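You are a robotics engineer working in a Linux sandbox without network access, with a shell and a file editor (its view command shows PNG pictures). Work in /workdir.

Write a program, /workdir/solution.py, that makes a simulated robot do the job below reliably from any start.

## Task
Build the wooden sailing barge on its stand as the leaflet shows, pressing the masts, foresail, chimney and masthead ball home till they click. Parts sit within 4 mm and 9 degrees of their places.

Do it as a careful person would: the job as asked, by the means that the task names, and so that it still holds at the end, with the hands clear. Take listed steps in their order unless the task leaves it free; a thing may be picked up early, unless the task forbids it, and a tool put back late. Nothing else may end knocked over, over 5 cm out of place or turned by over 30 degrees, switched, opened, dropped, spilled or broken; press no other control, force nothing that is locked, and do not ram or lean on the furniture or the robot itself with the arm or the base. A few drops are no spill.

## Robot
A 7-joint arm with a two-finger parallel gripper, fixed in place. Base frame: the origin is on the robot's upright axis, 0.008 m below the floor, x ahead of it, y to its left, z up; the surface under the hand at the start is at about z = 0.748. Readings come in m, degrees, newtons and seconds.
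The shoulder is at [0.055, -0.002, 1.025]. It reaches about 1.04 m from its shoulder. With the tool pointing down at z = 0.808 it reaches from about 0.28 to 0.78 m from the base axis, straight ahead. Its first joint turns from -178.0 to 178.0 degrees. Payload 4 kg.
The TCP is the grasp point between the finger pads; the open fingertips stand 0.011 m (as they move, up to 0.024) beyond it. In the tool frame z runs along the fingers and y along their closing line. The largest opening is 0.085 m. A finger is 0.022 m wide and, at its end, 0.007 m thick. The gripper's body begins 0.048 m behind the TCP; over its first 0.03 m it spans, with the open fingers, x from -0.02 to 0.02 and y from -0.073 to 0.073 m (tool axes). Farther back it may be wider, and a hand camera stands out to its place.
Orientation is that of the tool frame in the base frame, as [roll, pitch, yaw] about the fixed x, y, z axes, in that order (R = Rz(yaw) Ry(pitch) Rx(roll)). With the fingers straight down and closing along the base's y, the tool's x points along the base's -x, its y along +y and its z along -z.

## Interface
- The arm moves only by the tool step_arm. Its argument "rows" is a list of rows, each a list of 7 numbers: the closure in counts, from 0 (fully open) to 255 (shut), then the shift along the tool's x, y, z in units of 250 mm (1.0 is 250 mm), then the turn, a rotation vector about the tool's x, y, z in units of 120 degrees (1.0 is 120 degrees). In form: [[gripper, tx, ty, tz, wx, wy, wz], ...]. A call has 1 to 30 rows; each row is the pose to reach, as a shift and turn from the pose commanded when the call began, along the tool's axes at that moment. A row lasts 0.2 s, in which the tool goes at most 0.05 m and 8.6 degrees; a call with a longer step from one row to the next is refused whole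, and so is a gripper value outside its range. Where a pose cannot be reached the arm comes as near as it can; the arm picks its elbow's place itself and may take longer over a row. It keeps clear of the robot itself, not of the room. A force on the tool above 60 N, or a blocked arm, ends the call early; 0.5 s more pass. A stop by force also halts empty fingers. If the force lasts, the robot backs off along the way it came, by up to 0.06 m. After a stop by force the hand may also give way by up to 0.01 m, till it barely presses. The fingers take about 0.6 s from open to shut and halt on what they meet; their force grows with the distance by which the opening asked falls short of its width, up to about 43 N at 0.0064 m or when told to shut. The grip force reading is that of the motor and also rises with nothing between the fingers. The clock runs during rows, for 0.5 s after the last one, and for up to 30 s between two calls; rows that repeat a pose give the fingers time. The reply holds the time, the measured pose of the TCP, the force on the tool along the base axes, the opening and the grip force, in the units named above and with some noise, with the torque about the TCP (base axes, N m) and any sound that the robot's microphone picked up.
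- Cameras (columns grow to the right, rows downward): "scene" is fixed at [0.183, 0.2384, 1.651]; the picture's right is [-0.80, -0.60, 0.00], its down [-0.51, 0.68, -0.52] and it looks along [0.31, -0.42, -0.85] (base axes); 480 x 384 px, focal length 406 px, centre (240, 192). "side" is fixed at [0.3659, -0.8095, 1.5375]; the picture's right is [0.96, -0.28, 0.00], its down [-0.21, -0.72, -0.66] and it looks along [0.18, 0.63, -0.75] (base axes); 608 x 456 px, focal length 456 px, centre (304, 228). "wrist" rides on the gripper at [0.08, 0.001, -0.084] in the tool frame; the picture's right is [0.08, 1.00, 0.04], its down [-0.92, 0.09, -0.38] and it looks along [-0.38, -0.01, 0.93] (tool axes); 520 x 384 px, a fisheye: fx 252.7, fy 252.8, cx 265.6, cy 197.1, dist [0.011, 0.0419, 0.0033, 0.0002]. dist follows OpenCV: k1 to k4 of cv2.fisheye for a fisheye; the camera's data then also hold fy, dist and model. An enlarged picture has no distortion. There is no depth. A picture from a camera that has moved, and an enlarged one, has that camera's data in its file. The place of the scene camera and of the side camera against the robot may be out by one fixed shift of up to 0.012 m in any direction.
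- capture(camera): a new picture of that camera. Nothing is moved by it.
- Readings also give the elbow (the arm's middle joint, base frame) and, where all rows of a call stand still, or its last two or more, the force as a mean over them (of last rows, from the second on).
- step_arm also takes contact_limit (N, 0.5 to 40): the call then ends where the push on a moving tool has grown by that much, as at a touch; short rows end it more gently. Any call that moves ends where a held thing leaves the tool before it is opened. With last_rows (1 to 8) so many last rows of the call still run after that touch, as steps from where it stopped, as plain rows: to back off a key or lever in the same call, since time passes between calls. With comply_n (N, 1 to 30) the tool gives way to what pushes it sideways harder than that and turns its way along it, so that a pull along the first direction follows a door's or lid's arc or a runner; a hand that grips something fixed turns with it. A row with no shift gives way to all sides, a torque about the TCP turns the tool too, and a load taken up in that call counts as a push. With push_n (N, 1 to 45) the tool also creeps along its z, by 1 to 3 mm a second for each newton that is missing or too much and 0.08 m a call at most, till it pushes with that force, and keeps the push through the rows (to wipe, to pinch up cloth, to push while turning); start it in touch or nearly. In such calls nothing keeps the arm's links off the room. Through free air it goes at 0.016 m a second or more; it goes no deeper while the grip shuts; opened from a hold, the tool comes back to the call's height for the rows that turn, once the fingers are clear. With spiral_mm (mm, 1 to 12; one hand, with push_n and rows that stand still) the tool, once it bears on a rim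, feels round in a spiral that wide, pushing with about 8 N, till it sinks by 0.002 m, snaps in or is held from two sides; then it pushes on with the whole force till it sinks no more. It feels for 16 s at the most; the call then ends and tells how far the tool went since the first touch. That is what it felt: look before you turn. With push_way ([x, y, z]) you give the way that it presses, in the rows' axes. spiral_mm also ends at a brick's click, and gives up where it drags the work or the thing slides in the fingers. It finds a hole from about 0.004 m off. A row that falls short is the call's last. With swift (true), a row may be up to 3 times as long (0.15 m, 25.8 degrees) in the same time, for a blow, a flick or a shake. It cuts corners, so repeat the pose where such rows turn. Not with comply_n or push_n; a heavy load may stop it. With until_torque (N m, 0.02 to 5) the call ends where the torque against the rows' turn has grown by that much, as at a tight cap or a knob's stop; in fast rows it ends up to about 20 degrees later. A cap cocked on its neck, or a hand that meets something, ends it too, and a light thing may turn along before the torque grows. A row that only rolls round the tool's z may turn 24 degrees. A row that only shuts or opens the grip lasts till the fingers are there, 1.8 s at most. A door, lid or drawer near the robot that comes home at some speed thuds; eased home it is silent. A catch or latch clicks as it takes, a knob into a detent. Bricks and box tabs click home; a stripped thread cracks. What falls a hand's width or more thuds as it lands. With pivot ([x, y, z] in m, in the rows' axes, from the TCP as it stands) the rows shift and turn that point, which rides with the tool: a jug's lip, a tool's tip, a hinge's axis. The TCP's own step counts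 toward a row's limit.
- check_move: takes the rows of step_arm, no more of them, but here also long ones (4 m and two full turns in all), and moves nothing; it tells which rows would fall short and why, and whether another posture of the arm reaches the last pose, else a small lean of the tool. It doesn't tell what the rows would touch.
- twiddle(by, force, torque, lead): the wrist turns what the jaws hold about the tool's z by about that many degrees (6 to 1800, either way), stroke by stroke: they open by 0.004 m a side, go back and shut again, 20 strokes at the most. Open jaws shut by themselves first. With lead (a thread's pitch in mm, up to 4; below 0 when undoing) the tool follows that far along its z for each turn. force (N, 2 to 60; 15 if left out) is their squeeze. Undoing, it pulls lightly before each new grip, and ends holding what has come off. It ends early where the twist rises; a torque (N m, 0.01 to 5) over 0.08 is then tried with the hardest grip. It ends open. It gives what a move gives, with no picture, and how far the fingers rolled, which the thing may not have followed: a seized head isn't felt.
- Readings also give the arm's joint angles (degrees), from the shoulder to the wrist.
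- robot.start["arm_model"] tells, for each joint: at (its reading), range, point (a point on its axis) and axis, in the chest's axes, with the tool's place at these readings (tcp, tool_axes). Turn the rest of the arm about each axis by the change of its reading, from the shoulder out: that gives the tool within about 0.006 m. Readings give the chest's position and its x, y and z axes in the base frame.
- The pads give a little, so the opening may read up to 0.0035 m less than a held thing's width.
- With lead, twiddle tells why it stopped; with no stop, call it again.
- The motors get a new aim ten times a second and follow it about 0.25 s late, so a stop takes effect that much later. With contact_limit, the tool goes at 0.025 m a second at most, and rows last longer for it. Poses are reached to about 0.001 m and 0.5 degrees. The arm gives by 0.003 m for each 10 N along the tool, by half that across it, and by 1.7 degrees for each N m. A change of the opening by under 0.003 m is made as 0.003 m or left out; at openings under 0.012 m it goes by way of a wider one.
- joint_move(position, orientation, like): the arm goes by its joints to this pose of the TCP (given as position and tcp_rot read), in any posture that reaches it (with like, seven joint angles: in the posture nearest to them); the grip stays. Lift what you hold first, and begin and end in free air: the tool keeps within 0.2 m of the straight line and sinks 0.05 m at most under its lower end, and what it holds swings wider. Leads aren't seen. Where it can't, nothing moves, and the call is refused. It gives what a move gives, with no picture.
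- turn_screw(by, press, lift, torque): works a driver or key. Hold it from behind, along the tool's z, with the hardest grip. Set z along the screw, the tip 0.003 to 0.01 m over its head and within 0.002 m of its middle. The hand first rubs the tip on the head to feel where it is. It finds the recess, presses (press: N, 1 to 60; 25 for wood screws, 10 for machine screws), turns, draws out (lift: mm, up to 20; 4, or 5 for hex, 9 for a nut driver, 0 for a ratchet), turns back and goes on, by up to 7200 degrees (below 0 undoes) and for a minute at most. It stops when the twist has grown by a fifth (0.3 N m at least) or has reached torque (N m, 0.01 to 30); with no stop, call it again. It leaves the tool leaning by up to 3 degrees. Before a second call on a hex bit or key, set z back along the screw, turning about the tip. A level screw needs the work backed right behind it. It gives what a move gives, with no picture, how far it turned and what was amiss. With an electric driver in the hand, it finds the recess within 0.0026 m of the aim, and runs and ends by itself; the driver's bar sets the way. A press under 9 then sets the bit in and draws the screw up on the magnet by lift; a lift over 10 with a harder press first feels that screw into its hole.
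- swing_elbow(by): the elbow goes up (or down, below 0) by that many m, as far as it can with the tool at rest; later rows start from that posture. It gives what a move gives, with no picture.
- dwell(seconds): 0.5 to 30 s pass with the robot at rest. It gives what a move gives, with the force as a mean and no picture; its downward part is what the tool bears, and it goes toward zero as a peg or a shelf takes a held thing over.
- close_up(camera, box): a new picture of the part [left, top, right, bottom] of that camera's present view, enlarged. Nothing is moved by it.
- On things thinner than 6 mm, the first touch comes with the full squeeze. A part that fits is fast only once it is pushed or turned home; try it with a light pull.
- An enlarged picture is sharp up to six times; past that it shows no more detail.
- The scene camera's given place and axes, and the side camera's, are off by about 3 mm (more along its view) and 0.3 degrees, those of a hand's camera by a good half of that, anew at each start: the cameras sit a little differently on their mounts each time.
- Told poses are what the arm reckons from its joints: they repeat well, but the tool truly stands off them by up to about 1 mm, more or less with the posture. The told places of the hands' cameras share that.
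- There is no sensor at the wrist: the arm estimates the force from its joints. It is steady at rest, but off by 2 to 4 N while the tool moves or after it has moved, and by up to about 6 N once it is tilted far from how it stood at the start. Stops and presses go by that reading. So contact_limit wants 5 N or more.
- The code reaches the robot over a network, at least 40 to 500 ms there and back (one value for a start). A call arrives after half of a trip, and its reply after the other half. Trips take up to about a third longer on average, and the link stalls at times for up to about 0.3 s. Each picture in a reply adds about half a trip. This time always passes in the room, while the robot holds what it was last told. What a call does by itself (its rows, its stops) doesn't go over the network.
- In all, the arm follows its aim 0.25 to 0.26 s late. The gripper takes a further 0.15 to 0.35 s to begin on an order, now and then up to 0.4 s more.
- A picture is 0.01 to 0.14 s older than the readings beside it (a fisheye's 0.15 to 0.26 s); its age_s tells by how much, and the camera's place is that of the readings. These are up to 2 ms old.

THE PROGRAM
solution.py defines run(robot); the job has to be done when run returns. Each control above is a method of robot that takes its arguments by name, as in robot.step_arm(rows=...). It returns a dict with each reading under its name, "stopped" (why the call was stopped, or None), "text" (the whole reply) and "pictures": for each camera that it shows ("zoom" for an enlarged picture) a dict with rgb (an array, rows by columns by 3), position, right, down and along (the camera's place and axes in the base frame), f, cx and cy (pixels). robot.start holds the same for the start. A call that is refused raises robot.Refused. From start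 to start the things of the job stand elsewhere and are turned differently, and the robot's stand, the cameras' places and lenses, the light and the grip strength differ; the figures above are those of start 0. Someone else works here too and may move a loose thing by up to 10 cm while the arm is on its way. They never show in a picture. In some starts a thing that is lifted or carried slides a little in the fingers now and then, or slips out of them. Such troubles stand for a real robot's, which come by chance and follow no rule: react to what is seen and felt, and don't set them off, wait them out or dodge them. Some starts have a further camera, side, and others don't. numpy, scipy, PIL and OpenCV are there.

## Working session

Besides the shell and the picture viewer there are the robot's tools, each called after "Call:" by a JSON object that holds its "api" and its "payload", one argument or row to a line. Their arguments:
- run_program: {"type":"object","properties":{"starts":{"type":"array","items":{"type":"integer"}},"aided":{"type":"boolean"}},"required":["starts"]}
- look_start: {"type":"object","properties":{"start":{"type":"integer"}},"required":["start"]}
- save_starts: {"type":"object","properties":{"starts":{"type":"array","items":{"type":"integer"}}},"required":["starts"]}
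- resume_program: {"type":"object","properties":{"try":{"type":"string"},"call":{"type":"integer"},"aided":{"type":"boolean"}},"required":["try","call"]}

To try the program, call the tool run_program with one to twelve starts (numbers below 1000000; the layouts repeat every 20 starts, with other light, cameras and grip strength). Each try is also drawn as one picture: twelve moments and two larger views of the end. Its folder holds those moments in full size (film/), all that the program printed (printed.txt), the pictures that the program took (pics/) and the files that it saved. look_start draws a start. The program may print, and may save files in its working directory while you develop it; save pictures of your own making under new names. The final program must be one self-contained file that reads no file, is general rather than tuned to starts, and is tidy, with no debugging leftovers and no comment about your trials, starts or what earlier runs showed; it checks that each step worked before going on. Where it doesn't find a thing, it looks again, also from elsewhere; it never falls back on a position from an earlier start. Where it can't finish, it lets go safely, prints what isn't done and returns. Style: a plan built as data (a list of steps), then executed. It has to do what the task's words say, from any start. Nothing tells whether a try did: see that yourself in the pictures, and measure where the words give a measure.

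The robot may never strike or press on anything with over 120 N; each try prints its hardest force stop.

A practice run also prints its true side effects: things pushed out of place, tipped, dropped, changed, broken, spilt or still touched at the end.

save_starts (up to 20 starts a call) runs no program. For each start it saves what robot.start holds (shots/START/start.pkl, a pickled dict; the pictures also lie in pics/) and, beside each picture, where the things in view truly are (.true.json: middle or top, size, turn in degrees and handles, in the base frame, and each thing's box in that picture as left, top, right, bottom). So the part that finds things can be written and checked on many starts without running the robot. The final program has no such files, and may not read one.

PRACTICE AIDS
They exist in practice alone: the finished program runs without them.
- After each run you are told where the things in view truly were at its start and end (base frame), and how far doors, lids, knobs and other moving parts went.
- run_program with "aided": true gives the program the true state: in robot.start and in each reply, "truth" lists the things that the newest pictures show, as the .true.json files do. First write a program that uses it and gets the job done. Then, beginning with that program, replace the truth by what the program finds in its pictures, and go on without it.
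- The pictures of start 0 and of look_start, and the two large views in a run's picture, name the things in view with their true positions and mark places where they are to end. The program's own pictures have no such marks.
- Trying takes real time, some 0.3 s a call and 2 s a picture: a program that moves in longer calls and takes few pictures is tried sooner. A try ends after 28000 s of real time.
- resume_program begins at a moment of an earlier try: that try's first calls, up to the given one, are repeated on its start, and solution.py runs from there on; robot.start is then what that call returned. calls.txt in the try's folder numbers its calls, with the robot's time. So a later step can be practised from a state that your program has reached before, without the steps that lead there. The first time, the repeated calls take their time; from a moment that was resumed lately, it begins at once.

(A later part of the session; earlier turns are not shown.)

Call:
{"api": "run_program", "payload": {
  "starts": [147,148,158,159,160,161,162,163,164,165,168,174]
}}

```text
start 147: the program ran to its end; ended at 1120 s after 617 calls; force stops 0; side effects: none; picture: runs/049_start147/film.png
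truly, at the start (base frame, m): rudder middle [0.536, 0.317, 0.778], turned 53.0 degrees; leeboard middle [0.567, 0.401, 0.758], turned -118.0 degrees; leeboard middle [0.563, -0.227, 0.765], turned 11.0 degrees; deck cabin middle [0.386, 0.216, 0.764], turned -36.0 degrees; long hatch cover middle [0.509, 0.082, 0.771], turned 104.0 degrees; toy barrel middle [0.584, 0.147, 0.768], turned -151.0 degrees; toy barrel middle [0.553, -0.124, 0.768], turned 70.0 degrees; toy barrel middle [0.468, 0.163, 0.759], turned -165.0 degrees; toy barrel middle [0.503, -0.012, 0.768], turned 177.0 degrees; short hatch cover middle [0.489, -0.31, 0.766], turned -13.0 degrees; lifebuoy middle [0.538, -0.064, 0.762], turned 4.0 degrees; windlass middle [0.496, -0.16, 0.766], turned 22.0 degrees; topsail middle [0.682, 0.292, 0.77], turned -155.0 degrees; stove chimney middle [0.627, 0.338, 0.764], turned -129.0 degrees; small mast middle [0.774, 0.295, 0.807], turned -93.0 degrees; main mast middle [0.748, -0.226, 0.842], turned -93.0 degrees
truly, at the end (base frame, m): rudder middle [0.692, 0.2, 0.799], turned -92.0 degrees; leeboard middle [0.643, 0.048, 0.799], turned -92.0 degrees; leeboard middle [0.727, 0.044, 0.799], turned -92.0 degrees; deck cabin middle [0.689, 0.117, 0.822], turned -92.0 degrees; long hatch cover middle [0.685, 0.045, 0.82], turned -92.0 degrees; toy barrel middle [0.686, 0.033, 0.833], turned 180.0 degrees; toy barrel middle [0.687, 0.056, 0.833], turned -88.0 degrees; toy barrel middle [0.685, 0.011, 0.833], turned 100.0 degrees; toy barrel middle [0.688, 0.079, 0.833], turned -166.0 degrees; short hatch cover middle [0.681, -0.053, 0.82], turned 88.0 degrees; lifebuoy middle [0.682, -0.054, 0.827], turned -93.0 degrees; windlass middle [0.68, -0.089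, 0.816], turned 87.0 degrees; topsail middle [0.683, 0.02, 0.952], turned -92.0 degrees; stove chimney middle [0.689, 0.117, 0.84], turned 28.0 degrees; small mast middle [0.691, 0.178, 0.858], turned -93.0 degrees; main mast middle [0.684, 0.033, 0.893], turned -92.0 degrees
The barge is built.
calls 617 real 2031 cpu 252

start 148: the program ran to its end; ended at 1320 s after 663 calls; force stops 0; side effects: none; picture: runs/049_start148/film.png
truly, at the start (base frame, m): rudder middle [0.671, 0.081, 0.763], turned -59.0 degrees; leeboard middle [0.477, 0.098, 0.741], turned 18.0 degrees; leeboard middle [0.59, -0.492, 0.75], turned -167.0 degrees; deck cabin middle [0.695, 0.158, 0.757], turned -131.0 degrees; long hatch cover middle [0.558, -0.066, 0.756], turned 161.0 degrees; toy barrel middle [0.535, -0.22, 0.753], turned 38.0 degrees; toy barrel middle [0.48, -0.222, 0.744], turned -179.0 degrees; toy barrel middle [0.567, -0.136, 0.753], turned 107.0 degrees; toy barrel middle [0.492, -0.164, 0.741], turned -99.0 degrees; short hatch cover middle [0.42, -0.42, 0.746], turned 96.0 degrees; lifebuoy middle [0.647, -0.371, 0.746], turned 45.0 degrees; windlass middle [0.439, -0.325, 0.742], turned -54.0 degrees; topsail middle [0.755, 0.115, 0.755], turned -1.0 degrees; stove chimney middle [0.577, 0.191, 0.748], turned 60.0 degrees; small mast middle [0.837, 0.132, 0.793], turned -94.0 degrees; main mast middle [0.799, -0.402, 0.828], turned -94.0 degrees
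truly, at the end (base frame, m): rudder middle [0.752, 0.036, 0.785], turned -94.0 degrees; leeboard middle [0.697, -0.118, 0.785], turned -94.0 degrees; leeboard middle [0.784, -0.124, 0.785], turned -94.0 degrees; deck cabin middle [0.746, -0.049, 0.808], turned 86.0 degrees; long hatch cover middle [0.74, -0.122, 0.807], turned 86.0 degrees; toy barrel middle [0.741, -0.111, 0.819], turned -69.0 degrees; toy barrel middle [0.739, -0.135, 0.819], turned 12.0 degrees; toy barrel middle [0.738, -0.157, 0.819], turned 174.0 degrees; toy barrel middle [0.742, -0.088, 0.819], turned 44.0 degrees; short hatch cover middle [0.733, -0.223, 0.806], turned -94.0 degrees; lifebuoy middle [0.732, -0.224, 0.813], turned 42.0 degrees; windlass middle [0.73, -0.26, 0.802], turned 86.0 degrees; topsail middle [0.738, -0.147, 0.941], turned -94.0 degrees; stove chimney middle [0.746, -0.049, 0.827], turned 10.0 degrees; small mast middle [0.751, 0.014, 0.845], turned -94.0 degrees; main mast middle [0.739, -0.135, 0.881], turned -94.0 degrees
The barge is built.
calls 663 real 1864 cpu 122

start 158: the program ran to its end; ended at 1155 s after 636 calls; force stops 0; side effects: none; picture: runs/049_start158/film.png
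truly, at the start (base frame, m): rudder middle [0.438, 0.209, 0.772], turned -10.0 degrees; leeboard middle [0.515, 0.312, 0.766], turned 174.0 degrees; leeboard middle [0.64, -0.271, 0.768], turned 86.0 degrees; deck cabin middle [0.605, 0.165, 0.775], turned -49.0 degrees; long hatch cover middle [0.434, -0.18, 0.764], turned 35.0 degrees; toy barrel middle [0.597, -0.043, 0.77], turned 109.0 degrees; toy barrel middle [0.601, 0.094, 0.77], turned 61.0 degrees; toy barrel middle [0.584, -0.34, 0.77], turned -17.0 degrees; toy barrel middle [0.462, -0.046, 0.762], turned -24.0 degrees; short hatch cover middle [0.392, 0.104, 0.764], turned 77.0 degrees; lifebuoy middle [0.604, -0.194, 0.764], turned -132.0 degrees; windlass middle [0.542, 0.073, 0.768], turned 56.0 degrees; topsail middle [0.685, 0.27, 0.773], turned -159.0 degrees; stove chimney middle [0.492, 0.264, 0.765], turned -118.0 degrees; small mast middle [0.777, 0.28, 0.811], turned -89.0 degrees; main mast middle [0.787, -0.261, 0.847], turned -89.0 degrees
truly, at the end (base frame, m): rudder middle [0.699, 0.176, 0.803], turned -89.0 degrees; leeboard middle [0.659, 0.015, 0.803], turned -89.0 degrees; leeboard middle [0.746, 0.017, 0.803], turned -89.0 degrees; deck cabin middle [0.701, 0.089, 0.827], turned 91.0 degrees; long hatch cover middle [0.703, 0.015, 0.825], turned -89.0 degrees; toy barrel middle [0.703, 0.004, 0.838], turned -114.0 degrees; toy barrel middle [0.703, 0.027, 0.838], turned 168.0 degrees; toy barrel middle [0.702, 0.05, 0.838], turned 59.0 degrees; toy barrel middle [0.704, -0.02, 0.838], turned 109.0 degrees; short hatch cover middle [0.704, -0.086, 0.825], turned 91.0 degrees; lifebuoy middle [0.705, -0.086, 0.832], turned 165.0 degrees; windlass middle [0.705, -0.125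, 0.82], turned 91.0 degrees; topsail middle [0.703, -0.01, 0.962], turned -89.0 degrees; stove chimney middle [0.701, 0.089, 0.846], turned 42.0 degrees; small mast middle [0.7, 0.154, 0.864], turned -89.0 degrees; main mast middle [0.703, 0.003, 0.9], turned -89.0 degrees
The barge is built.
calls 636 real 2002 cpu 234

start 159: the program ran to its end; ended at 1154 s after 661 calls; force stops 0; side effects: none; picture: runs/049_start159/film.png
truly, at the start (base frame, m): rudder middle [0.452, 0.095, 0.752], turned -7.0 degrees; leeboard middle [0.447, 0.257, 0.744], turned 155.0 degrees; leeboard middle [0.505, -0.261, 0.739], turned 28.0 degrees; deck cabin middle [0.578, 0.259, 0.754], turned -71.0 degrees; long hatch cover middle [0.486, -0.157, 0.749], turned -41.0 degrees; toy barrel middle [0.464, -0.05, 0.742], turned 171.0 degrees; toy barrel middle [0.505, 0.064, 0.75], turned 2.0 degrees; toy barrel middle [0.533, -0.365, 0.742], turned -28.0 degrees; toy barrel middle [0.548, 0.016, 0.75], turned -6.0 degrees; short hatch cover middle [0.408, 0.003, 0.744], turned -119.0 degrees; lifebuoy middle [0.645, -0.297, 0.744], turned 70.0 degrees; windlass middle [0.611, -0.39, 0.74], turned -140.0 degrees; topsail middle [0.802, 0.113, 0.752], turned -144.0 degrees; stove chimney middle [0.539, 0.312, 0.738], turned -41.0 degrees; small mast middle [0.752, 0.242, 0.788], turned -84.0 degrees; main mast middle [0.806, -0.262, 0.822], turned -84.0 degrees
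truly, at the end (base frame, m): rudder middle [0.689, 0.138, 0.781], turned -84.0 degrees; leeboard middle [0.664, -0.015, 0.781], turned -84.0 degrees; leeboard middle [0.745, -0.007, 0.781], turned -84.0 degrees; deck cabin middle [0.698, 0.057, 0.803], turned 96.0 degrees; long hatch cover middle [0.705, -0.012, 0.801], turned 96.0 degrees; toy barrel middle [0.704, -0.002, 0.813], turned 132.0 degrees; toy barrel middle [0.702, 0.021, 0.813], turned -7.0 degrees; toy barrel middle [0.708, -0.045, 0.813], turned 20.0 degrees; toy barrel middle [0.707, -0.023, 0.813], turned -141.0 degrees; short hatch cover middle [0.715, -0.107, 0.801], turned -85.0 degrees; lifebuoy middle [0.715, -0.107, 0.807], turned 125.0 degrees; windlass middle [0.719, -0.142, 0.797], turned 96.0 degrees; topsail middle [0.707, -0.036, 0.929], turned -84.0 degrees; stove chimney middle [0.698, 0.057, 0.82], turned 21.0 degrees; small mast middle [0.691, 0.117, 0.838], turned -84.0 degrees; main mast middle [0.706, -0.024, 0.872], turned -84.0 degrees
The barge is built.
calls 661 real 1901 cpu 173

start 160: the program ran to its end; ended at 1137 s after 640 calls; force stops 0; side effects: none; picture: runs/049_start160/film.png
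truly, at the start (base frame, m): rudder middle [0.477, 0.129, 0.779], turned -7.0 degrees; leeboard middle [0.527, 0.151, 0.757], turned 69.0 degrees; leeboard middle [0.476, -0.167, 0.769], turned -1.0 degrees; deck cabin middle [0.552, -0.026, 0.773], turned 142.0 degrees; long hatch cover middle [0.504, -0.254, 0.771], turned -122.0 degrees; toy barrel middle [0.552, -0.318, 0.768], turned -142.0 degrees; toy barrel middle [0.509, -0.086, 0.768], turned 4.0 degrees; toy barrel middle [0.375, -0.384, 0.76], turned 22.0 degrees; toy barrel middle [0.377, -0.184, 0.76], turned 145.0 degrees; short hatch cover middle [0.373, -0.12, 0.762], turned -72.0 degrees; lifebuoy middle [0.503, -0.543, 0.754], turned -98.0 degrees; windlass middle [0.462, -0.335, 0.763], turned -120.0 degrees; topsail middle [0.775, -0.18, 0.771], turned -123.0 degrees; stove chimney middle [0.418, 0.098, 0.756], turned 18.0 degrees; small mast middle [0.746, 0.077, 0.808], turned -89.0 degrees; main mast middle [0.755, -0.441, 0.842], turned -89.0 degrees
truly, at the end (base frame, m): rudder middle [0.672, -0.023, 0.8], turned -89.0 degrees; leeboard middle [0.633, -0.177, 0.8], turned -89.0 degrees; leeboard middle [0.717, -0.175, 0.8], turned -89.0 degrees; deck cabin middle [0.674, -0.105, 0.822], turned -89.0 degrees; long hatch cover middle [0.675, -0.176, 0.821], turned -89.0 degrees; toy barrel middle [0.676, -0.21, 0.833], turned -72.0 degrees; toy barrel middle [0.675, -0.142, 0.833], turned -152.0 degrees; toy barrel middle [0.676, -0.165, 0.833], turned -83.0 degrees; toy barrel middle [0.676, -0.187, 0.833], turned -96.0 degrees; short hatch cover middle [0.677, -0.274, 0.82], turned 91.0 degrees; lifebuoy middle [0.677, -0.275, 0.827], turned 97.0 degrees; windlass middle [0.677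, -0.311, 0.816], turned -89.0 degrees; topsail middle [0.675, -0.202, 0.951], turned -89.0 degrees; stove chimney middle [0.674, -0.105, 0.84], turned 1.0 degrees; small mast middle [0.672, -0.044, 0.858], turned -89.0 degrees; main mast middle [0.675, -0.189, 0.893], turned -89.0 degrees
The barge is built.
calls 640 real 1766 cpu 153

start 161: the program ran to its end; ended at 1112 s after 690 calls; force stops 0; side effects: none; picture: runs/049_start161/film.png
truly, at the start (base frame, m): rudder middle [0.602, 0.03, 0.774], turned 71.0 degrees; leeboard middle [0.529, 0.069, 0.757], turned -144.0 degrees; leeboard middle [0.591, -0.309, 0.76], turned 159.0 degrees; deck cabin middle [0.576, 0.19, 0.767], turned 114.0 degrees; long hatch cover middle [0.61, -0.076, 0.766], turned -134.0 degrees; toy barrel middle [0.51, -0.173, 0.754], turned 60.0 degrees; toy barrel middle [0.609, -0.243, 0.763], turned 174.0 degrees; toy barrel middle [0.409, -0.21, 0.754], turned -115.0 degrees; toy barrel middle [0.459, -0.108, 0.754], turned 104.0 degrees; short hatch cover middle [0.535, -0.245, 0.765], turned 39.0 degrees; lifebuoy middle [0.603, -0.382, 0.757], turned -87.0 degrees; windlass middle [0.509, -0.345, 0.758], turned 93.0 degrees; topsail middle [0.725, 0.126, 0.766], turned -161.0 degrees; stove chimney middle [0.521, 0.211, 0.75], turned -91.0 degrees; small mast middle [0.824, 0.167, 0.803], turned -92.0 degrees; main mast middle [0.801, -0.363, 0.838], turned -92.0 degrees
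truly, at the end (base frame, m): rudder middle [0.739, 0.069, 0.795], turned -92.0 degrees; leeboard middle [0.691, -0.086, 0.795], turned -92.0 degrees; leeboard middle [0.776, -0.089, 0.795], turned -92.0 degrees; deck cabin middle [0.736, -0.015, 0.818], turned 88.0 degrees; long hatch cover middle [0.733, -0.089, 0.817], turned 88.0 degrees; toy barrel middle [0.734, -0.078, 0.829], turned 138.0 degrees; toy barrel middle [0.733, -0.101, 0.829], turned -155.0 degrees; toy barrel middle [0.732, -0.123, 0.829], turned 140.0 degrees; toy barrel middle [0.734, -0.055, 0.829], turned -56.0 degrees; short hatch cover middle [0.73, -0.189, 0.816], turned 88.0 degrees; lifebuoy middle [0.73, -0.189, 0.823], turned -123.0 degrees; windlass middle [0.728, -0.225, 0.812], turned -92.0 degrees; topsail middle [0.733, -0.114, 0.95], turned -92.0 degrees; stove chimney middle [0.736, -0.015, 0.837], turned 14.0 degrees; small mast middle [0.738, 0.047, 0.855], turned -92.0 degrees; main mast middle [0.733, -0.101, 0.89], turned -92.0 degrees
TROUBLE barrel the fingers did not close on it squarely
TROUBLE barrel it is no longer where it was
The barge is built.
calls 690 real 1662 cpu 122

start 162: the program ran to its end; ended at 1157 s after 693 calls; force stops 0; side effects: none; picture: runs/049_start162/film.png
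truly, at the start (base frame, m): rudder middle [0.4, 0.256, 0.76], turned -86.0 degrees; leeboard middle [0.439, 0.224, 0.755], turned 98.0 degrees; leeboard middle [0.417, -0.297, 0.75], turned 81.0 degrees; deck cabin middle [0.483, 0.37, 0.754], turned 156.0 degrees; long hatch cover middle [0.445, 0.057, 0.761], turned 81.0 degrees; toy barrel middle [0.354, -0.06, 0.75], turned -6.0 degrees; toy barrel middle [0.428, -0.177, 0.747], turned -75.0 degrees; toy barrel middle [0.375, -0.181, 0.75], turned 167.0 degrees; toy barrel middle [0.374, 0.015, 0.75], turned 127.0 degrees; short hatch cover middle [0.427, -0.104, 0.757], turned -137.0 degrees; lifebuoy middle [0.365, 0.106, 0.743], turned 98.0 degrees; windlass middle [0.479, -0.355, 0.748], turned -60.0 degrees; topsail middle [0.737, 0.05, 0.76], turned -107.0 degrees; stove chimney middle [0.381, 0.191, 0.746], turned 40.0 degrees; small mast middle [0.702, 0.27, 0.797], turned -88.0 degrees; main mast middle [0.718, -0.241, 0.83], turned -88.0 degrees
truly, at the end (base frame, m): rudder middle [0.631, 0.171, 0.789], turned -88.0 degrees; leeboard middle [0.594, 0.019, 0.789], turned -88.0 degrees; leeboard middle [0.677, 0.021, 0.789], turned -88.0 degrees; deck cabin middle [0.634, 0.089, 0.811], turned 92.0 degrees; long hatch cover middle [0.635, 0.02, 0.81], turned 92.0 degrees; toy barrel middle [0.636, -0.014, 0.822], turned 100.0 degrees; toy barrel middle [0.634, 0.053, 0.822], turned -70.0 degrees; toy barrel middle [0.635, 0.031, 0.822], turned -44.0 degrees; toy barrel middle [0.636, 0.009, 0.822], turned -139.0 degrees; short hatch cover middle [0.637, -0.077, 0.809], turned -88.0 degrees; lifebuoy middle [0.637, -0.077, 0.816], turned 167.0 degrees; windlass middle [0.64, -0.113, 0.805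], turned 92.0 degrees; topsail middle [0.636, -0.005, 0.938], turned -88.0 degrees; stove chimney middle [0.634, 0.089, 0.829], turned 17.0 degrees; small mast middle [0.631, 0.15, 0.846], turned -88.0 degrees; main mast middle [0.636, 0.007, 0.881], turned -88.0 degrees
The barge is built.
calls 693 real 1768 cpu 126

start 163: the program ran to its end; ended at 1706 s after 945 calls; force stops 0; side effects: none; picture: runs/049_start163/film.png
truly, at the start (base frame, m): rudder middle [0.483, 0.179, 0.766], turned 77.0 degrees; leeboard middle [0.512, 0.313, 0.749], turned 62.0 degrees; leeboard middle [0.534, -0.372, 0.749], turned -37.0 degrees; deck cabin middle [0.562, 0.122, 0.768], turned -51.0 degrees; long hatch cover middle [0.483, 0.072, 0.763], turned 167.0 degrees; toy barrel middle [0.459, -0.02, 0.755], turned -35.0 degrees; toy barrel middle [0.604, -0.195, 0.764], turned 12.0 degrees; toy barrel middle [0.501, -0.025, 0.755], turned -66.0 degrees; toy barrel middle [0.656, -0.122, 0.764], turned -159.0 degrees; short hatch cover middle [0.64, -0.231, 0.766], turned 112.0 degrees; lifebuoy middle [0.435, -0.078, 0.749], turned 104.0 degrees; windlass middle [0.583, 0.013, 0.762], turned 2.0 degrees; topsail middle [0.645, 0.211, 0.766], turned -81.0 degrees; stove chimney middle [0.538, 0.224, 0.76], turned -19.0 degrees; small mast middle [0.794, 0.258, 0.803], turned -89.0 degrees; main mast middle [0.801, -0.258, 0.837], turned -89.0 degrees
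truly, at the end (base frame, m): rudder middle [0.72, 0.16, 0.795], turned -89.0 degrees; leeboard middle [0.68, 0.006, 0.795], turned -89.0 degrees; leeboard middle [0.764, 0.007, 0.795], turned -89.0 degrees; deck cabin middle [0.721, 0.077, 0.817], turned 91.0 degrees; long hatch cover middle [0.722, 0.006, 0.816], turned 91.0 degrees; toy barrel middle [0.722, 0.039, 0.828], turned -37.0 degrees; toy barrel middle [0.722, 0.017, 0.828], turned 11.0 degrees; toy barrel middle [0.722, -0.006, 0.828], turned 39.0 degrees; toy barrel middle [0.722, -0.027, 0.828], turned 120.0 degrees; short hatch cover middle [0.723, -0.091, 0.815], turned 91.0 degrees; lifebuoy middle [0.724, -0.092, 0.822], turned -13.0 degrees; windlass middle [0.724, -0.128, 0.811], turned 91.0 degrees; topsail middle [0.394, 0.262, 0.758], turned -45.0 degrees; stove chimney middle [0.867, -0.201, 0.751], turned 115.0 degrees; small mast middle [0.794, 0.258, 0.803], turned -89.0 degrees; main mast middle [0.801, -0.258, 0.837], turned -89.0 degrees
TROUBLE chimney it slipped out of the fingers
TROUBLE chimney there is no room for the fingers beside it
TROUBLE chimney there is no room for the fingers beside it
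TROUBLE chimney there is no room for the fingers beside it
TROUBLE chimney there is no room for the fingers beside it
TROUBLE chimney there is no room for the fingers beside it
TROUBLE chimney there is no room for the fingers beside it
TROUBLE chimney there is no room for the fingers beside it
TROUBLE chimney there is no room for the fingers beside it
TROUBLE chimney there is no room for the fingers beside it
TROUBLE chimney there is no room for the fingers beside it
TROUBLE chimney there is no room for the fingers beside it
Stopped: there is no room for the fingers beside it. Not done: chimney, foresail, main mast, small mast, topsail, masthead ball.
calls 945 real 2297 cpu 309

start 164: the program ran to its end; ended at 1243 s after 660 calls; force stops 0; side effects: none; picture: runs/049_start164/film.png
truly, at the start (base frame, m): rudder middle [0.557, 0.13, 0.772], turned -100.0 degrees; leeboard middle [0.594, 0.238, 0.758], turned 33.0 degrees; leeboard middle [0.398, -0.155, 0.75], turned -51.0 degrees; deck cabin middle [0.49, 0.07, 0.765], turned 169.0 degrees; long hatch cover middle [0.469, -0.064, 0.764], turned 158.0 degrees; toy barrel middle [0.407, 0.064, 0.752], turned 32.0 degrees; toy barrel middle [0.566, -0.329, 0.761], turned 50.0 degrees; toy barrel middle [0.61, -0.251, 0.761], turned 145.0 degrees; toy barrel middle [0.514, 0.004, 0.761], turned -23.0 degrees; short hatch cover middle [0.371, -0.256, 0.755], turned -15.0 degrees; lifebuoy middle [0.576, -0.419, 0.746], turned -106.0 degrees; windlass middle [0.479, -0.222, 0.759], turned -11.0 degrees; topsail middle [0.687, 0.218, 0.764], turned 53.0 degrees; stove chimney middle [0.433, 0.226, 0.748], turned -162.0 degrees; small mast middle [0.755, 0.201, 0.801], turned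 -92.0 degrees; main mast middle [0.74, -0.323, 0.835], turned -92.0 degrees
truly, at the end (base frame, m): rudder middle [0.674, 0.104, 0.792], turned -91.0 degrees; leeboard middle [0.629, -0.05, 0.793], turned -91.0 degrees; leeboard middle [0.714, -0.051, 0.793], turned -91.0 degrees; deck cabin middle [0.673, 0.021, 0.815], turned 90.0 degrees; long hatch cover middle [0.672, -0.051, 0.814], turned -91.0 degrees; toy barrel middle [0.671, -0.085, 0.826], turned -123.0 degrees; toy barrel middle [0.672, -0.04, 0.826], turned 91.0 degrees; toy barrel middle [0.672, -0.017, 0.826], turned 170.0 degrees; toy barrel middle [0.672, -0.062, 0.826], turned -47.0 degrees; short hatch cover middle [0.67, -0.15, 0.813], turned -91.0 degrees; lifebuoy middle [0.67, -0.15, 0.82], turned 60.0 degrees; windlass middle [0.669, -0.187, 0.809], turned -91.0 degrees; topsail middle [0.671, -0.076, 0.946], turned -91.0 degrees; stove chimney middle [0.673, 0.021, 0.834], turned -129.0 degrees; small mast middle [0.673, 0.082, 0.852], turned -91.0 degrees; main mast middle [0.671, -0.064, 0.887], turned -91.0 degrees
TROUBLE barrel the fingers did not close on it squarely
TROUBLE barrel it is no longer where it was
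The barge is built.
calls 660 real 1846 cpu 106

start 165: the program ran to its end; ended at 1393 s after 689 calls; force stops 0; side effects: none; picture: runs/049_start165/film.png
truly, at the start (base frame, m): rudder middle [0.57, 0.086, 0.77], turned 114.0 degrees; leeboard middle [0.477, 0.101, 0.754], turned 96.0 degrees; leeboard middle [0.648, -0.364, 0.757], turned 23.0 degrees; deck cabin middle [0.533, 0.251, 0.76], turned 0.0 degrees; long hatch cover middle [0.393, -0.182, 0.754], turned 83.0 degrees; toy barrel middle [0.63, -0.005, 0.76], turned 50.0 degrees; toy barrel middle [0.494, -0.065, 0.751], turned 98.0 degrees; toy barrel middle [0.456, -0.122, 0.751], turned 122.0 degrees; toy barrel middle [0.531, -0.36, 0.751], turned -9.0 degrees; short hatch cover middle [0.541, -0.182, 0.762], turned 15.0 degrees; lifebuoy middle [0.6, -0.211, 0.754], turned -155.0 degrees; windlass middle [0.584, -0.462, 0.75], turned -113.0 degrees; topsail middle [0.696, 0.134, 0.762], turned 40.0 degrees; stove chimney middle [0.482, 0.193, 0.747], turned 4.0 degrees; small mast middle [0.764, 0.183, 0.799], turned -84.0 degrees; main mast middle [0.82, -0.325, 0.832], turned -84.0 degrees
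truly, at the end (base frame, m): rudder middle [0.701, 0.078, 0.791], turned -84.0 degrees; leeboard middle [0.677, -0.077, 0.791], turned -84.0 degrees; leeboard middle [0.759, -0.067, 0.791], turned -84.0 degrees; deck cabin middle [0.71, -0.003, 0.813], turned -83.0 degrees; long hatch cover middle [0.718, -0.073, 0.811], turned -84.0 degrees; toy barrel middle [0.72, -0.084, 0.824], turned 154.0 degrees; toy barrel middle [0.718, -0.062, 0.824], turned 47.0 degrees; toy barrel middle [0.715, -0.04, 0.824], turned 129.0 degrees; toy barrel middle [0.722, -0.106, 0.824], turned -80.0 degrees; short hatch cover middle [0.728, -0.169, 0.811], turned 96.0 degrees; lifebuoy middle [0.729, -0.169, 0.818], turned -97.0 degrees; windlass middle [0.733, -0.205, 0.807], turned -84.0 degrees; topsail middle [0.72, -0.097, 0.94], turned -83.0 degrees; stove chimney middle [0.71, -0.003, 0.831], turned 22.0 degrees; small mast middle [0.703, 0.057, 0.848], turned -83.0 degrees; main mast middle [0.718, -0.085, 0.882], turned -83.0 degrees
The barge is built.
calls 689 real 2061 cpu 187

start 168: the program ran to its end; ended at 1441 s after 724 calls; force stops 0; side effects: none; picture: runs/049_start168/film.png
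truly, at the start (base frame, m): rudder middle [0.671, 0.081, 0.763], turned -59.0 degrees; leeboard middle [0.506, 0.096, 0.741], turned -2.0 degrees; leeboard middle [0.586, -0.476, 0.751], turned -167.0 degrees; deck cabin middle [0.695, 0.158, 0.757], turned -131.0 degrees; long hatch cover middle [0.558, -0.066, 0.756], turned 161.0 degrees; toy barrel middle [0.535, -0.22, 0.753], turned 38.0 degrees; toy barrel middle [0.48, -0.222, 0.744], turned -179.0 degrees; toy barrel middle [0.567, -0.136, 0.753], turned 107.0 degrees; toy barrel middle [0.505, -0.159, 0.741], turned -108.0 degrees; short hatch cover middle [0.42, -0.42, 0.746], turned 96.0 degrees; lifebuoy middle [0.647, -0.371, 0.746], turned 45.0 degrees; windlass middle [0.439, -0.325, 0.742], turned -54.0 degrees; topsail middle [0.755, 0.115, 0.755], turned -1.0 degrees; stove chimney middle [0.577, 0.191, 0.748], turned 60.0 degrees; small mast middle [0.837, 0.132, 0.793], turned -94.0 degrees; main mast middle [0.799, -0.402, 0.828], turned -94.0 degrees
truly, at the end (base frame, m): rudder middle [0.748, 0.035, 0.785], turned -93.0 degrees; leeboard middle [0.696, -0.12, 0.785], turned -93.0 degrees; leeboard middle [0.783, -0.125, 0.785], turned -93.0 degrees; deck cabin middle [0.744, -0.05, 0.808], turned -93.0 degrees; long hatch cover middle [0.74, -0.124, 0.807], turned 87.0 degrees; toy barrel middle [0.743, -0.089, 0.819], turned 103.0 degrees; toy barrel middle [0.74, -0.135, 0.819], turned 27.0 degrees; toy barrel middle [0.739, -0.158, 0.819], turned -15.0 degrees; toy barrel middle [0.741, -0.112, 0.819], turned 85.0 degrees; short hatch cover middle [0.735, -0.225, 0.806], turned -93.0 degrees; lifebuoy middle [0.735, -0.225, 0.813], turned 87.0 degrees; windlass middle [0.732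, -0.262, 0.802], turned 87.0 degrees; topsail middle [0.738, -0.149, 0.941], turned -93.0 degrees; stove chimney middle [0.744, -0.05, 0.827], turned 11.0 degrees; small mast middle [0.747, 0.013, 0.845], turned -93.0 degrees; main mast middle [0.739, -0.136, 0.881], turned -93.0 degrees
TROUBLE foresail it has slid too far in the fingers
TROUBLE small mast it does not sit in the fingers as it should
The barge is built.
calls 724 real 2186 cpu 199

start 174: the program ran to its end; ended at 1265 s after 745 calls; force stops 0; side effects: none; picture: runs/049_start174/film.png
truly, at the start (base frame, m): rudder middle [0.512, 0.156, 0.766], turned 92.0 degrees; leeboard middle [0.494, 0.062, 0.749], turned 118.0 degrees; leeboard middle [0.463, -0.122, 0.749], turned -73.0 degrees; deck cabin middle [0.587, 0.043, 0.769], turned 172.0 degrees; long hatch cover middle [0.427, -0.285, 0.758], turned -91.0 degrees; toy barrel middle [0.598, -0.202, 0.764], turned -80.0 degrees; toy barrel middle [0.561, -0.115, 0.764], turned -135.0 degrees; toy barrel middle [0.528, -0.291, 0.764], turned -148.0 degrees; toy barrel middle [0.543, -0.165, 0.764], turned 163.0 degrees; short hatch cover middle [0.462, -0.388, 0.758], turned 77.0 degrees; lifebuoy middle [0.65, -0.393, 0.758], turned -7.0 degrees; windlass middle [0.529, -0.454, 0.753], turned -84.0 degrees; topsail middle [0.734, 0.151, 0.767], turned -132.0 degrees; stove chimney middle [0.629, 0.148, 0.76], turned 11.0 degrees; small mast middle [0.841, 0.153, 0.805], turned -95.0 degrees; main mast middle [0.797, -0.38, 0.84], turned -95.0 degrees
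truly, at the end (base frame, m): rudder middle [0.751, 0.058, 0.796], turned -94.0 degrees; leeboard middle [0.698, -0.097, 0.796], turned -94.0 degrees; leeboard middle [0.784, -0.102, 0.797], turned -94.0 degrees; deck cabin middle [0.746, -0.027, 0.82], turned 87.0 degrees; long hatch cover middle [0.741, -0.1, 0.818], turned -93.0 degrees; toy barrel middle [0.74, -0.112, 0.831], turned -31.0 degrees; toy barrel middle [0.739, -0.135, 0.831], turned -84.0 degrees; toy barrel middle [0.742, -0.065, 0.831], turned 55.0 degrees; toy barrel middle [0.742, -0.088, 0.831], turned 175.0 degrees; short hatch cover middle [0.734, -0.201, 0.818], turned 86.0 degrees; lifebuoy middle [0.734, -0.201, 0.825], turned -39.0 degrees; windlass middle [0.731, -0.238, 0.813], turned -94.0 degrees; topsail middle [0.739, -0.126, 0.953], turned -94.0 degrees; stove chimney middle [0.746, -0.027, 0.838], turned 10.0 degrees; small mast middle [0.75, 0.036, 0.856], turned -94.0 degrees; main mast middle [0.739, -0.113, 0.892], turned -94.0 degrees
The barge is built.
calls 745 real 2088 cpu 249
```

```bash
cd /workdir && ls && wc -l src/* && cat build.sh && ls runs | tail -14
```

```text
__pycache__
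build.sh
dev
pics
runs
shots
solution.py
src
start0
stats0.py
   237 src/a_geometry.py
   150 src/b_kit.py
   201 src/c_vision.py
   188 src/d_arm.py
   181 src/e_bench.py
   228 src/f_spot.py
   270 src/g_grasp.py
   160 src/h_hand.py
   105 src/i_survey.py
   631 src/j_build.py
  2351 total
#!/bin/bash
# ./build.sh dev  -> with recorder;  ./build.sh -> final
cd /workdir
if [ "$1" = dev ]; then cat src/*.py $2 dev/rec.py > solution.py; else cat src/*.py | grep -v '# DEV$' > solution.py; fi
python3 -m py_compile solution.py && wc -l solution.py
047_start157
048_start151
049_start147
049_start148
049_start158
049_start159
049_start160
049_start161
049_start162
049_start163
049_start164
049_start165
049_start168
049_start174
```

```bash
cd /workdir && cat src/g_grasp.py
```

```text
# ---------------------------------------------------------------- choosing grasps

STANDOFF, LIFT, HOVER, NUDGE, PUSH_GAP = 45.0, 32.0, 6.0, 50.0, 2.5
REGRASP_COST = 2.5
ASIDES, DEPTHS = np.arange(-18, 18.1, 1.0), np.arange(-8.2, 10.1, 1.3)

Grasps = namedtuple("Grasps", "tools widths costs")
Move = namedtuple("Move", "cost grasp width start opening goal release")


def pad_places(face, cloud, width):
    """For offsets of the fingertips across and along the tool: the share of a face that they cover, if they fit."""
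    shares = np.einsum("an,dn->ad", np.clip((11 - abs(face[:, 0] - ASIDES[:, None])) / 3, 0, 1),
                       np.clip((DEPTHS[:, None] - face[:, 2]) / 3, 0, 1)) / len(face)
    for (_, half), (y0, y1), (_, end) in finger_boxes(width + 5):
        x, _, z = cloud[(cloud[:, 1] > y0 - 1.5) & (cloud[:, 1] < y1 + 1.5)].T
        beside = abs(x - ASIDES[:, None]) < half + 1.2
        behind = z - DEPTHS[:, None] < end - fingertip(width) + 1.2
        shares[beside @ behind.T] = 0
    return shares


@functools.lru_cache(maxsize=None)
def grasps_of(name, scale):
    """Tool poses in a part's frame; one costs more the less of its grip's faces the pads cover."""
    cloud, found = Shape(KIT[name].pieces, scale).cloud, []
    for axis, box, cost in KIT[name].grips:
        across = np.abs(axis).argmax()
        frame, box = turn_onto(np.eye(3)[across], axis), np.reshape(box, (3, 2)) * scale
        centre, width = frame @ box.mean(1), np.ptp(box[across])
        face = np.array(list(itertools.product(*np.linspace(*box.T, 15, axis=1)))) @ frame.T - centre
        face, area = face[abs(face @ axis) < 0.01], np.ptp(box, axis=1).prod() / width
        for swing in [90] if KIT[name].turns == ROUND and across == 2 else np.arange(0, 360, 7.5):
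            ahead = turn(axis, swing) @ frame[:, across - 1]
            rotation = np.c_[np.cross(axis, ahead), axis, ahead]
            covered = area * pad_places(face @ rotation, (cloud - centre) @ rotation, width)
            costs = (3.5 * ramp(covered / min(area, 140), 1, 0.18) + 0.4 * (1 - covered / min(area, 240)).clip(0)
                     + ASIDES[:, None] ** 2 / 200 + (-3 - DEPTHS).clip(0) / 5 + cost)
            choices = {(costs[:, d].argmin(), d) for d in range(len(DEPTHS))}
            choices |= {((costs[:, d] + 9 * (ASIDES / aside < 1)).argmin(), d)
                        for aside in (-13, -7, 7, 13) for d in range(2, len(DEPTHS), 3)}
            for up in [rest[2] for rest in rest_turns(name) if abs(rest[2] @ axis) < 0.2 < -rest[2] @ ahead]:
                x, y, z = up @ rotation
                over_top = ASIDES[:, None] * x + DEPTHS * z - 11 * abs(x) - (width / 2 + 8) * abs(y) - ((cloud - centre) @ up).min()
                choices |= {divmod((costs + 99 * (over_top < room)).argmin(), len(DEPTHS)) for room in (1.5, 2.2)}
            for (a, d), flip in itertools.product(choices, (0, 180) if KIT[name].turns == 1 else (0,)):
                tool = pose(centre + rotation @ (ASIDES[a], 0, DEPTHS[d] - fingertip(width)), rotation @ turn(Z, flip))
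                found += [(tool, width, costs[a, d])] if np.isfinite(costs[a, d]) else []
    return Grasps(*map(np.array, zip(*found)))


def pushes_of(shape):
    """Tool poses in an upright part's frame with the shut fingertips just over the top of its axis."""
    post = shape.corners[np.hypot(*shape.corners[:, :2].T) < 9]
    found = []
    for yaw, lean, ahead in itertools.product(range(0, 360, 15), range(-30, 31, 10), range(0, 12, 2)):
        rotation = turn(Z, yaw) @ turn(Y, lean) @ DOWNWARD
        height = (((post - ahead * X) @ rotation[:, 2]).min() - PUSH_GAP) / rotation[2, 2]
        tool = pose((ahead, 0, height) - fingertip(0) * rotation[:, 2], rotation)
        overhang = (abs(apply(inverse(tool), post[:, 2].max() * Z)[:2]) - (11, 7)).max()
        if overhang < -0.9 and gap(tool, finger_boxes(0), shape.skin) > PUSH_GAP - 0.1:
            found.append((tool, 0.0, ramp(overhang, -5, 0) + (ahead + abs(lean)) / 20))
    return Grasps(*map(np.array, zip(*found)))


def nudges_of(hand, part, way):
    """Tool poses in a lying part's frame with the shut fingertips behind it, to push it one way, or else on its top."""
    cloud, fingers = part.cloud(), finger_boxes(6) + [(0, 0), (0, 0), (-STANDOFF, 0)]
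    foot = np.r_[cloud[:, :2].mean(0), cloud[:, 2].min() - min(hand.bench.height(cloud).min(), 0) + PUSH_GAP]
    outward = unit((foot - hand.shoulder) * (X + Y))
    aside, ahead = 0.35 * part.shape.radius * np.cross(Z, way), 0.5 * part.shape.radius * way
    starts = [(foot, -way, 0), (foot + aside, -way, 2), (foot - aside, -way, 2), (foot, Z, 3), (foot + ahead, Z, 3)]
    found = []
    leans = [(0, 0), (-25, 0), (25, 0), (0, 20), (0, -20), (0, -38), (-22, -25), (22, -25)]
    for (spot, back, cost), (roll, pitch), yaw in itertools.product(starts, leans, range(0, 360, 90)):
        lean = turn(outward, roll) @ turn(np.cross(Z, outward), pitch)
        rotation = lean @ np.c_[way, np.cross(Z, way), Z] @ turn(Z, yaw) @ DOWNWARD
        corners = box_corners(fingers).reshape(-1, 3) @ rotation.T
        tool = start = pose(spot - corners[corners[:, 2] < corners[:, 2].min() + 0.5].mean(0), rotation)
        while gap(tool, fingers, cloud, PUSH_GAP) < PUSH_GAP:
            tool = shifted(tool, 2 * back)
        found.append((inverse(part.pose) @ tool, 0.0, np.inf if tool is start else cost + np.hypot(roll, pitch) / 30))
    return Grasps(*map(np.array, zip(*found)))


def plan_nudge(hand, part):
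    """The move that pushes a lying part some way towards open ground, round whatever stands in between."""
    cloud, obstacles = thinned(part.cloud() * (X + Y), 8.0), hand.bench.obstacles(part)
    walls = cKDTree(obstacles[obstacles[:, 2] > part.cloud()[:, 2].min() + 4] * (X + Y))
    shifts = level_shifts(12 * 36, 12).reshape(73, 73, 3)
    room = walls.query(cloud + shifts[:, :, None], distance_upper_bound=50)[0]
    out = abs(np.linalg.norm((part.middle() + shifts - hand.shoulder)[..., :2], axis=-1) - 490)
    toll = 1 + (room.min(-1) < 20) + 2 * (room.min(-1) < 5) + 15 * (room < 5).mean(-1) + (out - 230).clip(0) / 30
    left = np.where((room.min(-1) > 45) & (out < 120), 0, 1e4)
    for _ in range(100):
        left = np.minimum(left, toll + cv2.erode(left, cv2.getStructuringElement(cv2.MORPH_CROSS, (3, 3))))
        left = np.minimum(left, 1.4 * toll + cv2.erode(left, np.ones((3, 3))))
    ways = at_height(circle(2, sides=16), 0)
    cells = tuple(np.rint(36 + np.multiply.outer(ways[:, :2].T, np.linspace(1, NUDGE / 12, 5))).astype(int))
    detours = (toll[cells].sum(1) + left[cells][:, -1]) / 3
    best = None
    for k in detours.argsort()[:10]:
        grasps = nudges_of(hand, part, ways[k])
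        ends = [Reach(hand, part, shifted(part.pose, share * NUDGE * ways[k])[None], grasps, detours[k] / 3) for share in (0, 0.5, 1)]
        best = cheapest(ends, best.cost if best else np.inf) or best
    if best is None:
        raise Trouble("there is no room for the fingers beside it")
    return best


class Reach:
    """What each grasp costs with a part at each of some poses; the room for the hand is checked on demand.

    Without grasps, that of the held part is meant; it gets the slack that was kept in reserve when it was chosen.
    """

    def __init__(self, hand, part, poses, grasps=None, extra=0.0):
        self.hand, self.part, self.poses = hand, part, poses
        self.grasps = grasps or Grasps(inverse(hand.hold)[None], np.array([hand.width]), np.zeros(1))
        self.slack = 0.0 if grasps else SLACK
        points = hand.bench.obstacles(part)
        away = np.linalg.norm(points - apply(poses[0], part.shape.middle), axis=1)
        self.close = points[away < part.shape.radius + 90]
        self.points = np.concatenate([self.close, thinned(points[away < part.shape.radius + 420], 9.0)])
        self.tools = poses[:, None] @ self.grasps.tools
        slant = angle(self.tools[..., :3, 2], -Z)
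        self.costs = np.where(slant > 100, np.inf, (slant / 55) ** 2) + np.reshape(extra, (-1, 1))
        for width in np.unique(self.grasps.widths):
            columns, corners = self.grasps.widths == width, box_corners(hand.boxes(width)).reshape(-1, 3)
            corners = corners[ConvexHull(corners).vertices]
            lowest = (self.tools[:, columns, 2, :3] @ corners.T).min(-1) + self.tools[:, columns, 2, 3]
            self.costs[:, columns] += np.where(lowest < hand.bench.table - self.slack, np.inf, 0)
        tools = self.tools[np.isfinite(self.costs)]
        passing = [tools, tools @ pose((0, 0, -STANDOFF)), pose((0, 0, KIT[part.name].lead + 3 * HOVER)) @ tools]
        wrists = (False, True) if part.name in HOLDERS and part.pose[2, 2] < 0.7 < poses[0, 2, 2] or hand.cocked else (False,)
        self.costs[np.isfinite(self.costs)] += np.min([hand.strain(np.array(passing), self.slack, cocked).mean(0)
                                                       + COCKING_COST * cocked for cocked in wrists], 0)
        self.openings = {}

    def settle(self, column):
        """Checks the cheapest pose for a grasp; tells whether it had been checked before."""
        row = self.costs[:, column].argmin()
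        if (row, column) in self.openings:
            return True
        hand, bench, own = self.hand, self.hand.bench, self.part.shape.cloud
        tool, grasp, width = self.tools[row, column], self.grasps.tools[column], self.grasps.widths[column]
        sweep, spare = np.array([(0, 0), (0, 0), (-STANDOFF, 0)]), self.slack / 4
        shut = bench.room(tool, hand.body + sweep, self.points) - 3
        if shut < -11:
            self.costs[row, abs(self.grasps.tools[:, :3, :3] - grasp[:3, :3]).max((1, 2)) < 0.01] = np.inf
            return False
        shut = min(shut, bench.room(tool, finger_boxes(width), self.close), gap(grasp, hand.body + sweep, own))
        options = [(np.inf, 0.0)]
        for play in (6.0, 3.0) if shut + spare >= 1 else ():
            boxes = finger_boxes(width + 2 * play) + sweep
            room = min(shut, bench.room(tool, boxes, self.close))
            if gap(grasp, boxes, own) + spare > 1:
                options.append((2 * ramp(room + spare, 3.5, 1.0) + (6 - play) / 10, width + 2 * play))
                if room >= min(shut, 3.5):
                    break
        cost, self.openings[row, column] = min(options)
        self.costs[row, column] += cost
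        return False

    def choice(self, column):
        row = self.costs[:, column].argmin()
        return self.poses[row], self.openings[row, column]


def cheapest(ends, limit=np.inf):
    """The cheapest move with one grasp that suits both of its ends, or None if none is under the limit."""
    grasps = ends[0].grasps
    total = grasps.costs + sum(end.costs.min(0) for end in ends)
    while total.min() < limit:
        k = total.argmin()
        settled = all(end.settle(k) for end in ends[::-1])
        total[k] = grasps.costs[k] + sum(end.costs[:, k].min() for end in ends)
        if settled and total[k] == total.min() < limit:
            return Move(total[k], grasps.tools[k], grasps.widths[k], *ends[0].choice(k), *ends[-1].choice(k))
    return None


def grounded(bench, shape, T):
    return shifted(T, -bench.height(apply(T, shape.corners)).min() * Z)


def lying_poses(hand, part, rests):
    """Poses of a part, in each of some rotations and yaws, on a free spot that the arm reaches easily."""
    bench = hand.bench
    spots = bench.at(list(itertools.product(range(-280, 281, 14), range(-330, -110, 14), [WATER])))
    free = np.minimum(cKDTree(bench.obstacles(part)[:, :2]).query(spots[:, :2])[0], part.shape.radius + 45)
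    merit = (free - abs(np.linalg.norm((spots - hand.shoulder)[:, :2], axis=1) - 490) / 8
             - np.linalg.norm(spots - part.middle(), axis=1) / 25 + 8 * (bench.off_board(spots) < 0)
             - np.maximum(bench.local(spots)[:, 1] + 125 + part.shape.radius, 0) / 3)
    poses = [pose(spots[merit.argmax()], turn(Z, yaw) @ rest) @ pose(-part.shape.middle)
             for rest in rests for yaw in np.arange(0, yaw_span(part.name, rest), 45)]
    return np.array([grounded(bench, part.shape, T) for T in poses])


def shortfall(bench, name, T):
    """How far an upright mast stands above the bottom of its holder or socket."""
    return min(abs(T[2, 3] - floor) for floor in (bench.water, bench.hull.pose[2, 3])) if name in HOLDERS and T[2, 2] > 0.7 else 0.0


def stopovers(hand, part, seats=()):
    """Where a part can wait for a new grasp: a mast part way in its holder or, if it has fallen, also in its socket."""
    if part.name not in HOLDERS:
        return lying_poses(hand, part, rest_turns(part.name))
    fallen = part.pose[2, 2] < 0.7
    others, sail = cKDTree(hand.bench.obstacles(part)), part.shape.cloud[part.shape.cloud[:, 0] < -15]
    stops = [T @ pose(rise * Z, turn(Z, yaw)) for T in (hand.bench.holders[part.name], *seats[:int(fallen)])
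             for rise in ((0, 6, 10) if fallen or hand.held else (0,)) for yaw in (0, 90, 180, 270)]
    stops = [T for T in stops if others.query(apply(T, sail))[0].min() > 6]
    return np.array([*stops, *lying_poses(hand, part, rest_turns(part.name)[:2])] if fallen else stops)


def seating_goals(part, seat):
    """Pairs of a pose in which a part may be let go on its seat, and a cost."""
    return [(T, drop / 10) for drop in KIT[part.name].drops for T in alike(part.name, shifted(seat, drop * Z))]


def tipping_goals(bench, part, stops, costs):
    """Pairs of a slanting pose from which a part tips into one of some stopovers, and a cost, high if it may fall aside."""
    goals = []
    for k, heading, slant in itertools.product(np.flatnonzero(np.isfinite(costs)), range(0, 360, 90), (18, 36, 54)):
        up = stops[k][2, :3]
        hinge = turn(up, heading) @ unit(np.cross(up, np.eye(3)[abs(up).argmin()]))
        falls = [angle(topples_to(part.name, up @ turn(hinge, slant + 6) + sway * hinge), up) < 12 for sway in (0, -0.15, 0.15)]
        if falls[0]:
            T = grounded(bench, part.shape, stops[k] @ turned_about(np.eye(4), part.shape.middle, turn(hinge, slant)))
            goals += [(same, costs[k] + slant / 18 + 6 * falls.count(False)) for same in alike(part.name, T)]
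    return goals


def plan_move(hand, part, seat, near=None, later=None):
    """The next move towards a seat, and whether it ends there rather than at a stopover for a new grasp.

    Grasps like the tool pose near are preferred. With later, the hand at the bench as it is going to be,
    the part goes to a stopover that will suit then. Where no chain of grasps will do, the part is let tip over.
    """
    grasps = grasps_of(part.name, hand.bench.scale)
    first, start = (None, []) if hand.held else (grasps, [Reach(hand, part, alike(part.name, part.pose), grasps)])
    if near is not None:
        start[0].costs += np.minimum(sum(angle(start[0].tools[..., :3, k], near[:3, k]) for k in (0, 2)) / 80, 0.6)
    goals = seating_goals(part, seat)
    for seating in (True, False):
        ends, costs = map(np.array, zip(*goals))
        direct = None if later and seating else cheapest(start + [Reach(hand, part, ends, first, costs)])
        if direct and direct.cost < costs.min() + REGRASP_COST + 2:
            return direct, seating
        stops = stopovers(hand, part, [seat])
        takes = [Reach(later or hand, part, alike(part.name, T), grasps) for T in stops]
        onward, to_go = Reach(later or hand, part, ends, grasps, costs), np.full(len(stops), np.inf)
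        poses = np.concatenate([again.poses for again in takes])
        drops = np.array([shortfall(hand.bench, part.name, T) for T in poses])
        for _ in range(3):
            for k, again in enumerate(takes):
                move = cheapest([again, onward], min(onward.costs.min() + 14, to_go[k]))
                to_go[k] = min(to_go[k], move.cost + REGRASP_COST if move else np.inf)
            extra = np.repeat(to_go, KIT[part.name].turns) + drops / 6
            move = cheapest(start + [Reach(hand, part, poses, first, extra)], direct.cost if direct else np.inf)
            if move or direct:
                return move or direct, seating and not move
            onward = Reach(later or hand, part, poses, grasps, extra)
        goals = seating and part.name not in HOLDERS and tipping_goals(hand.bench, part, stops, to_go)
        if not goals:
            break
    raise Cramped("there is no room to grasp it")
```

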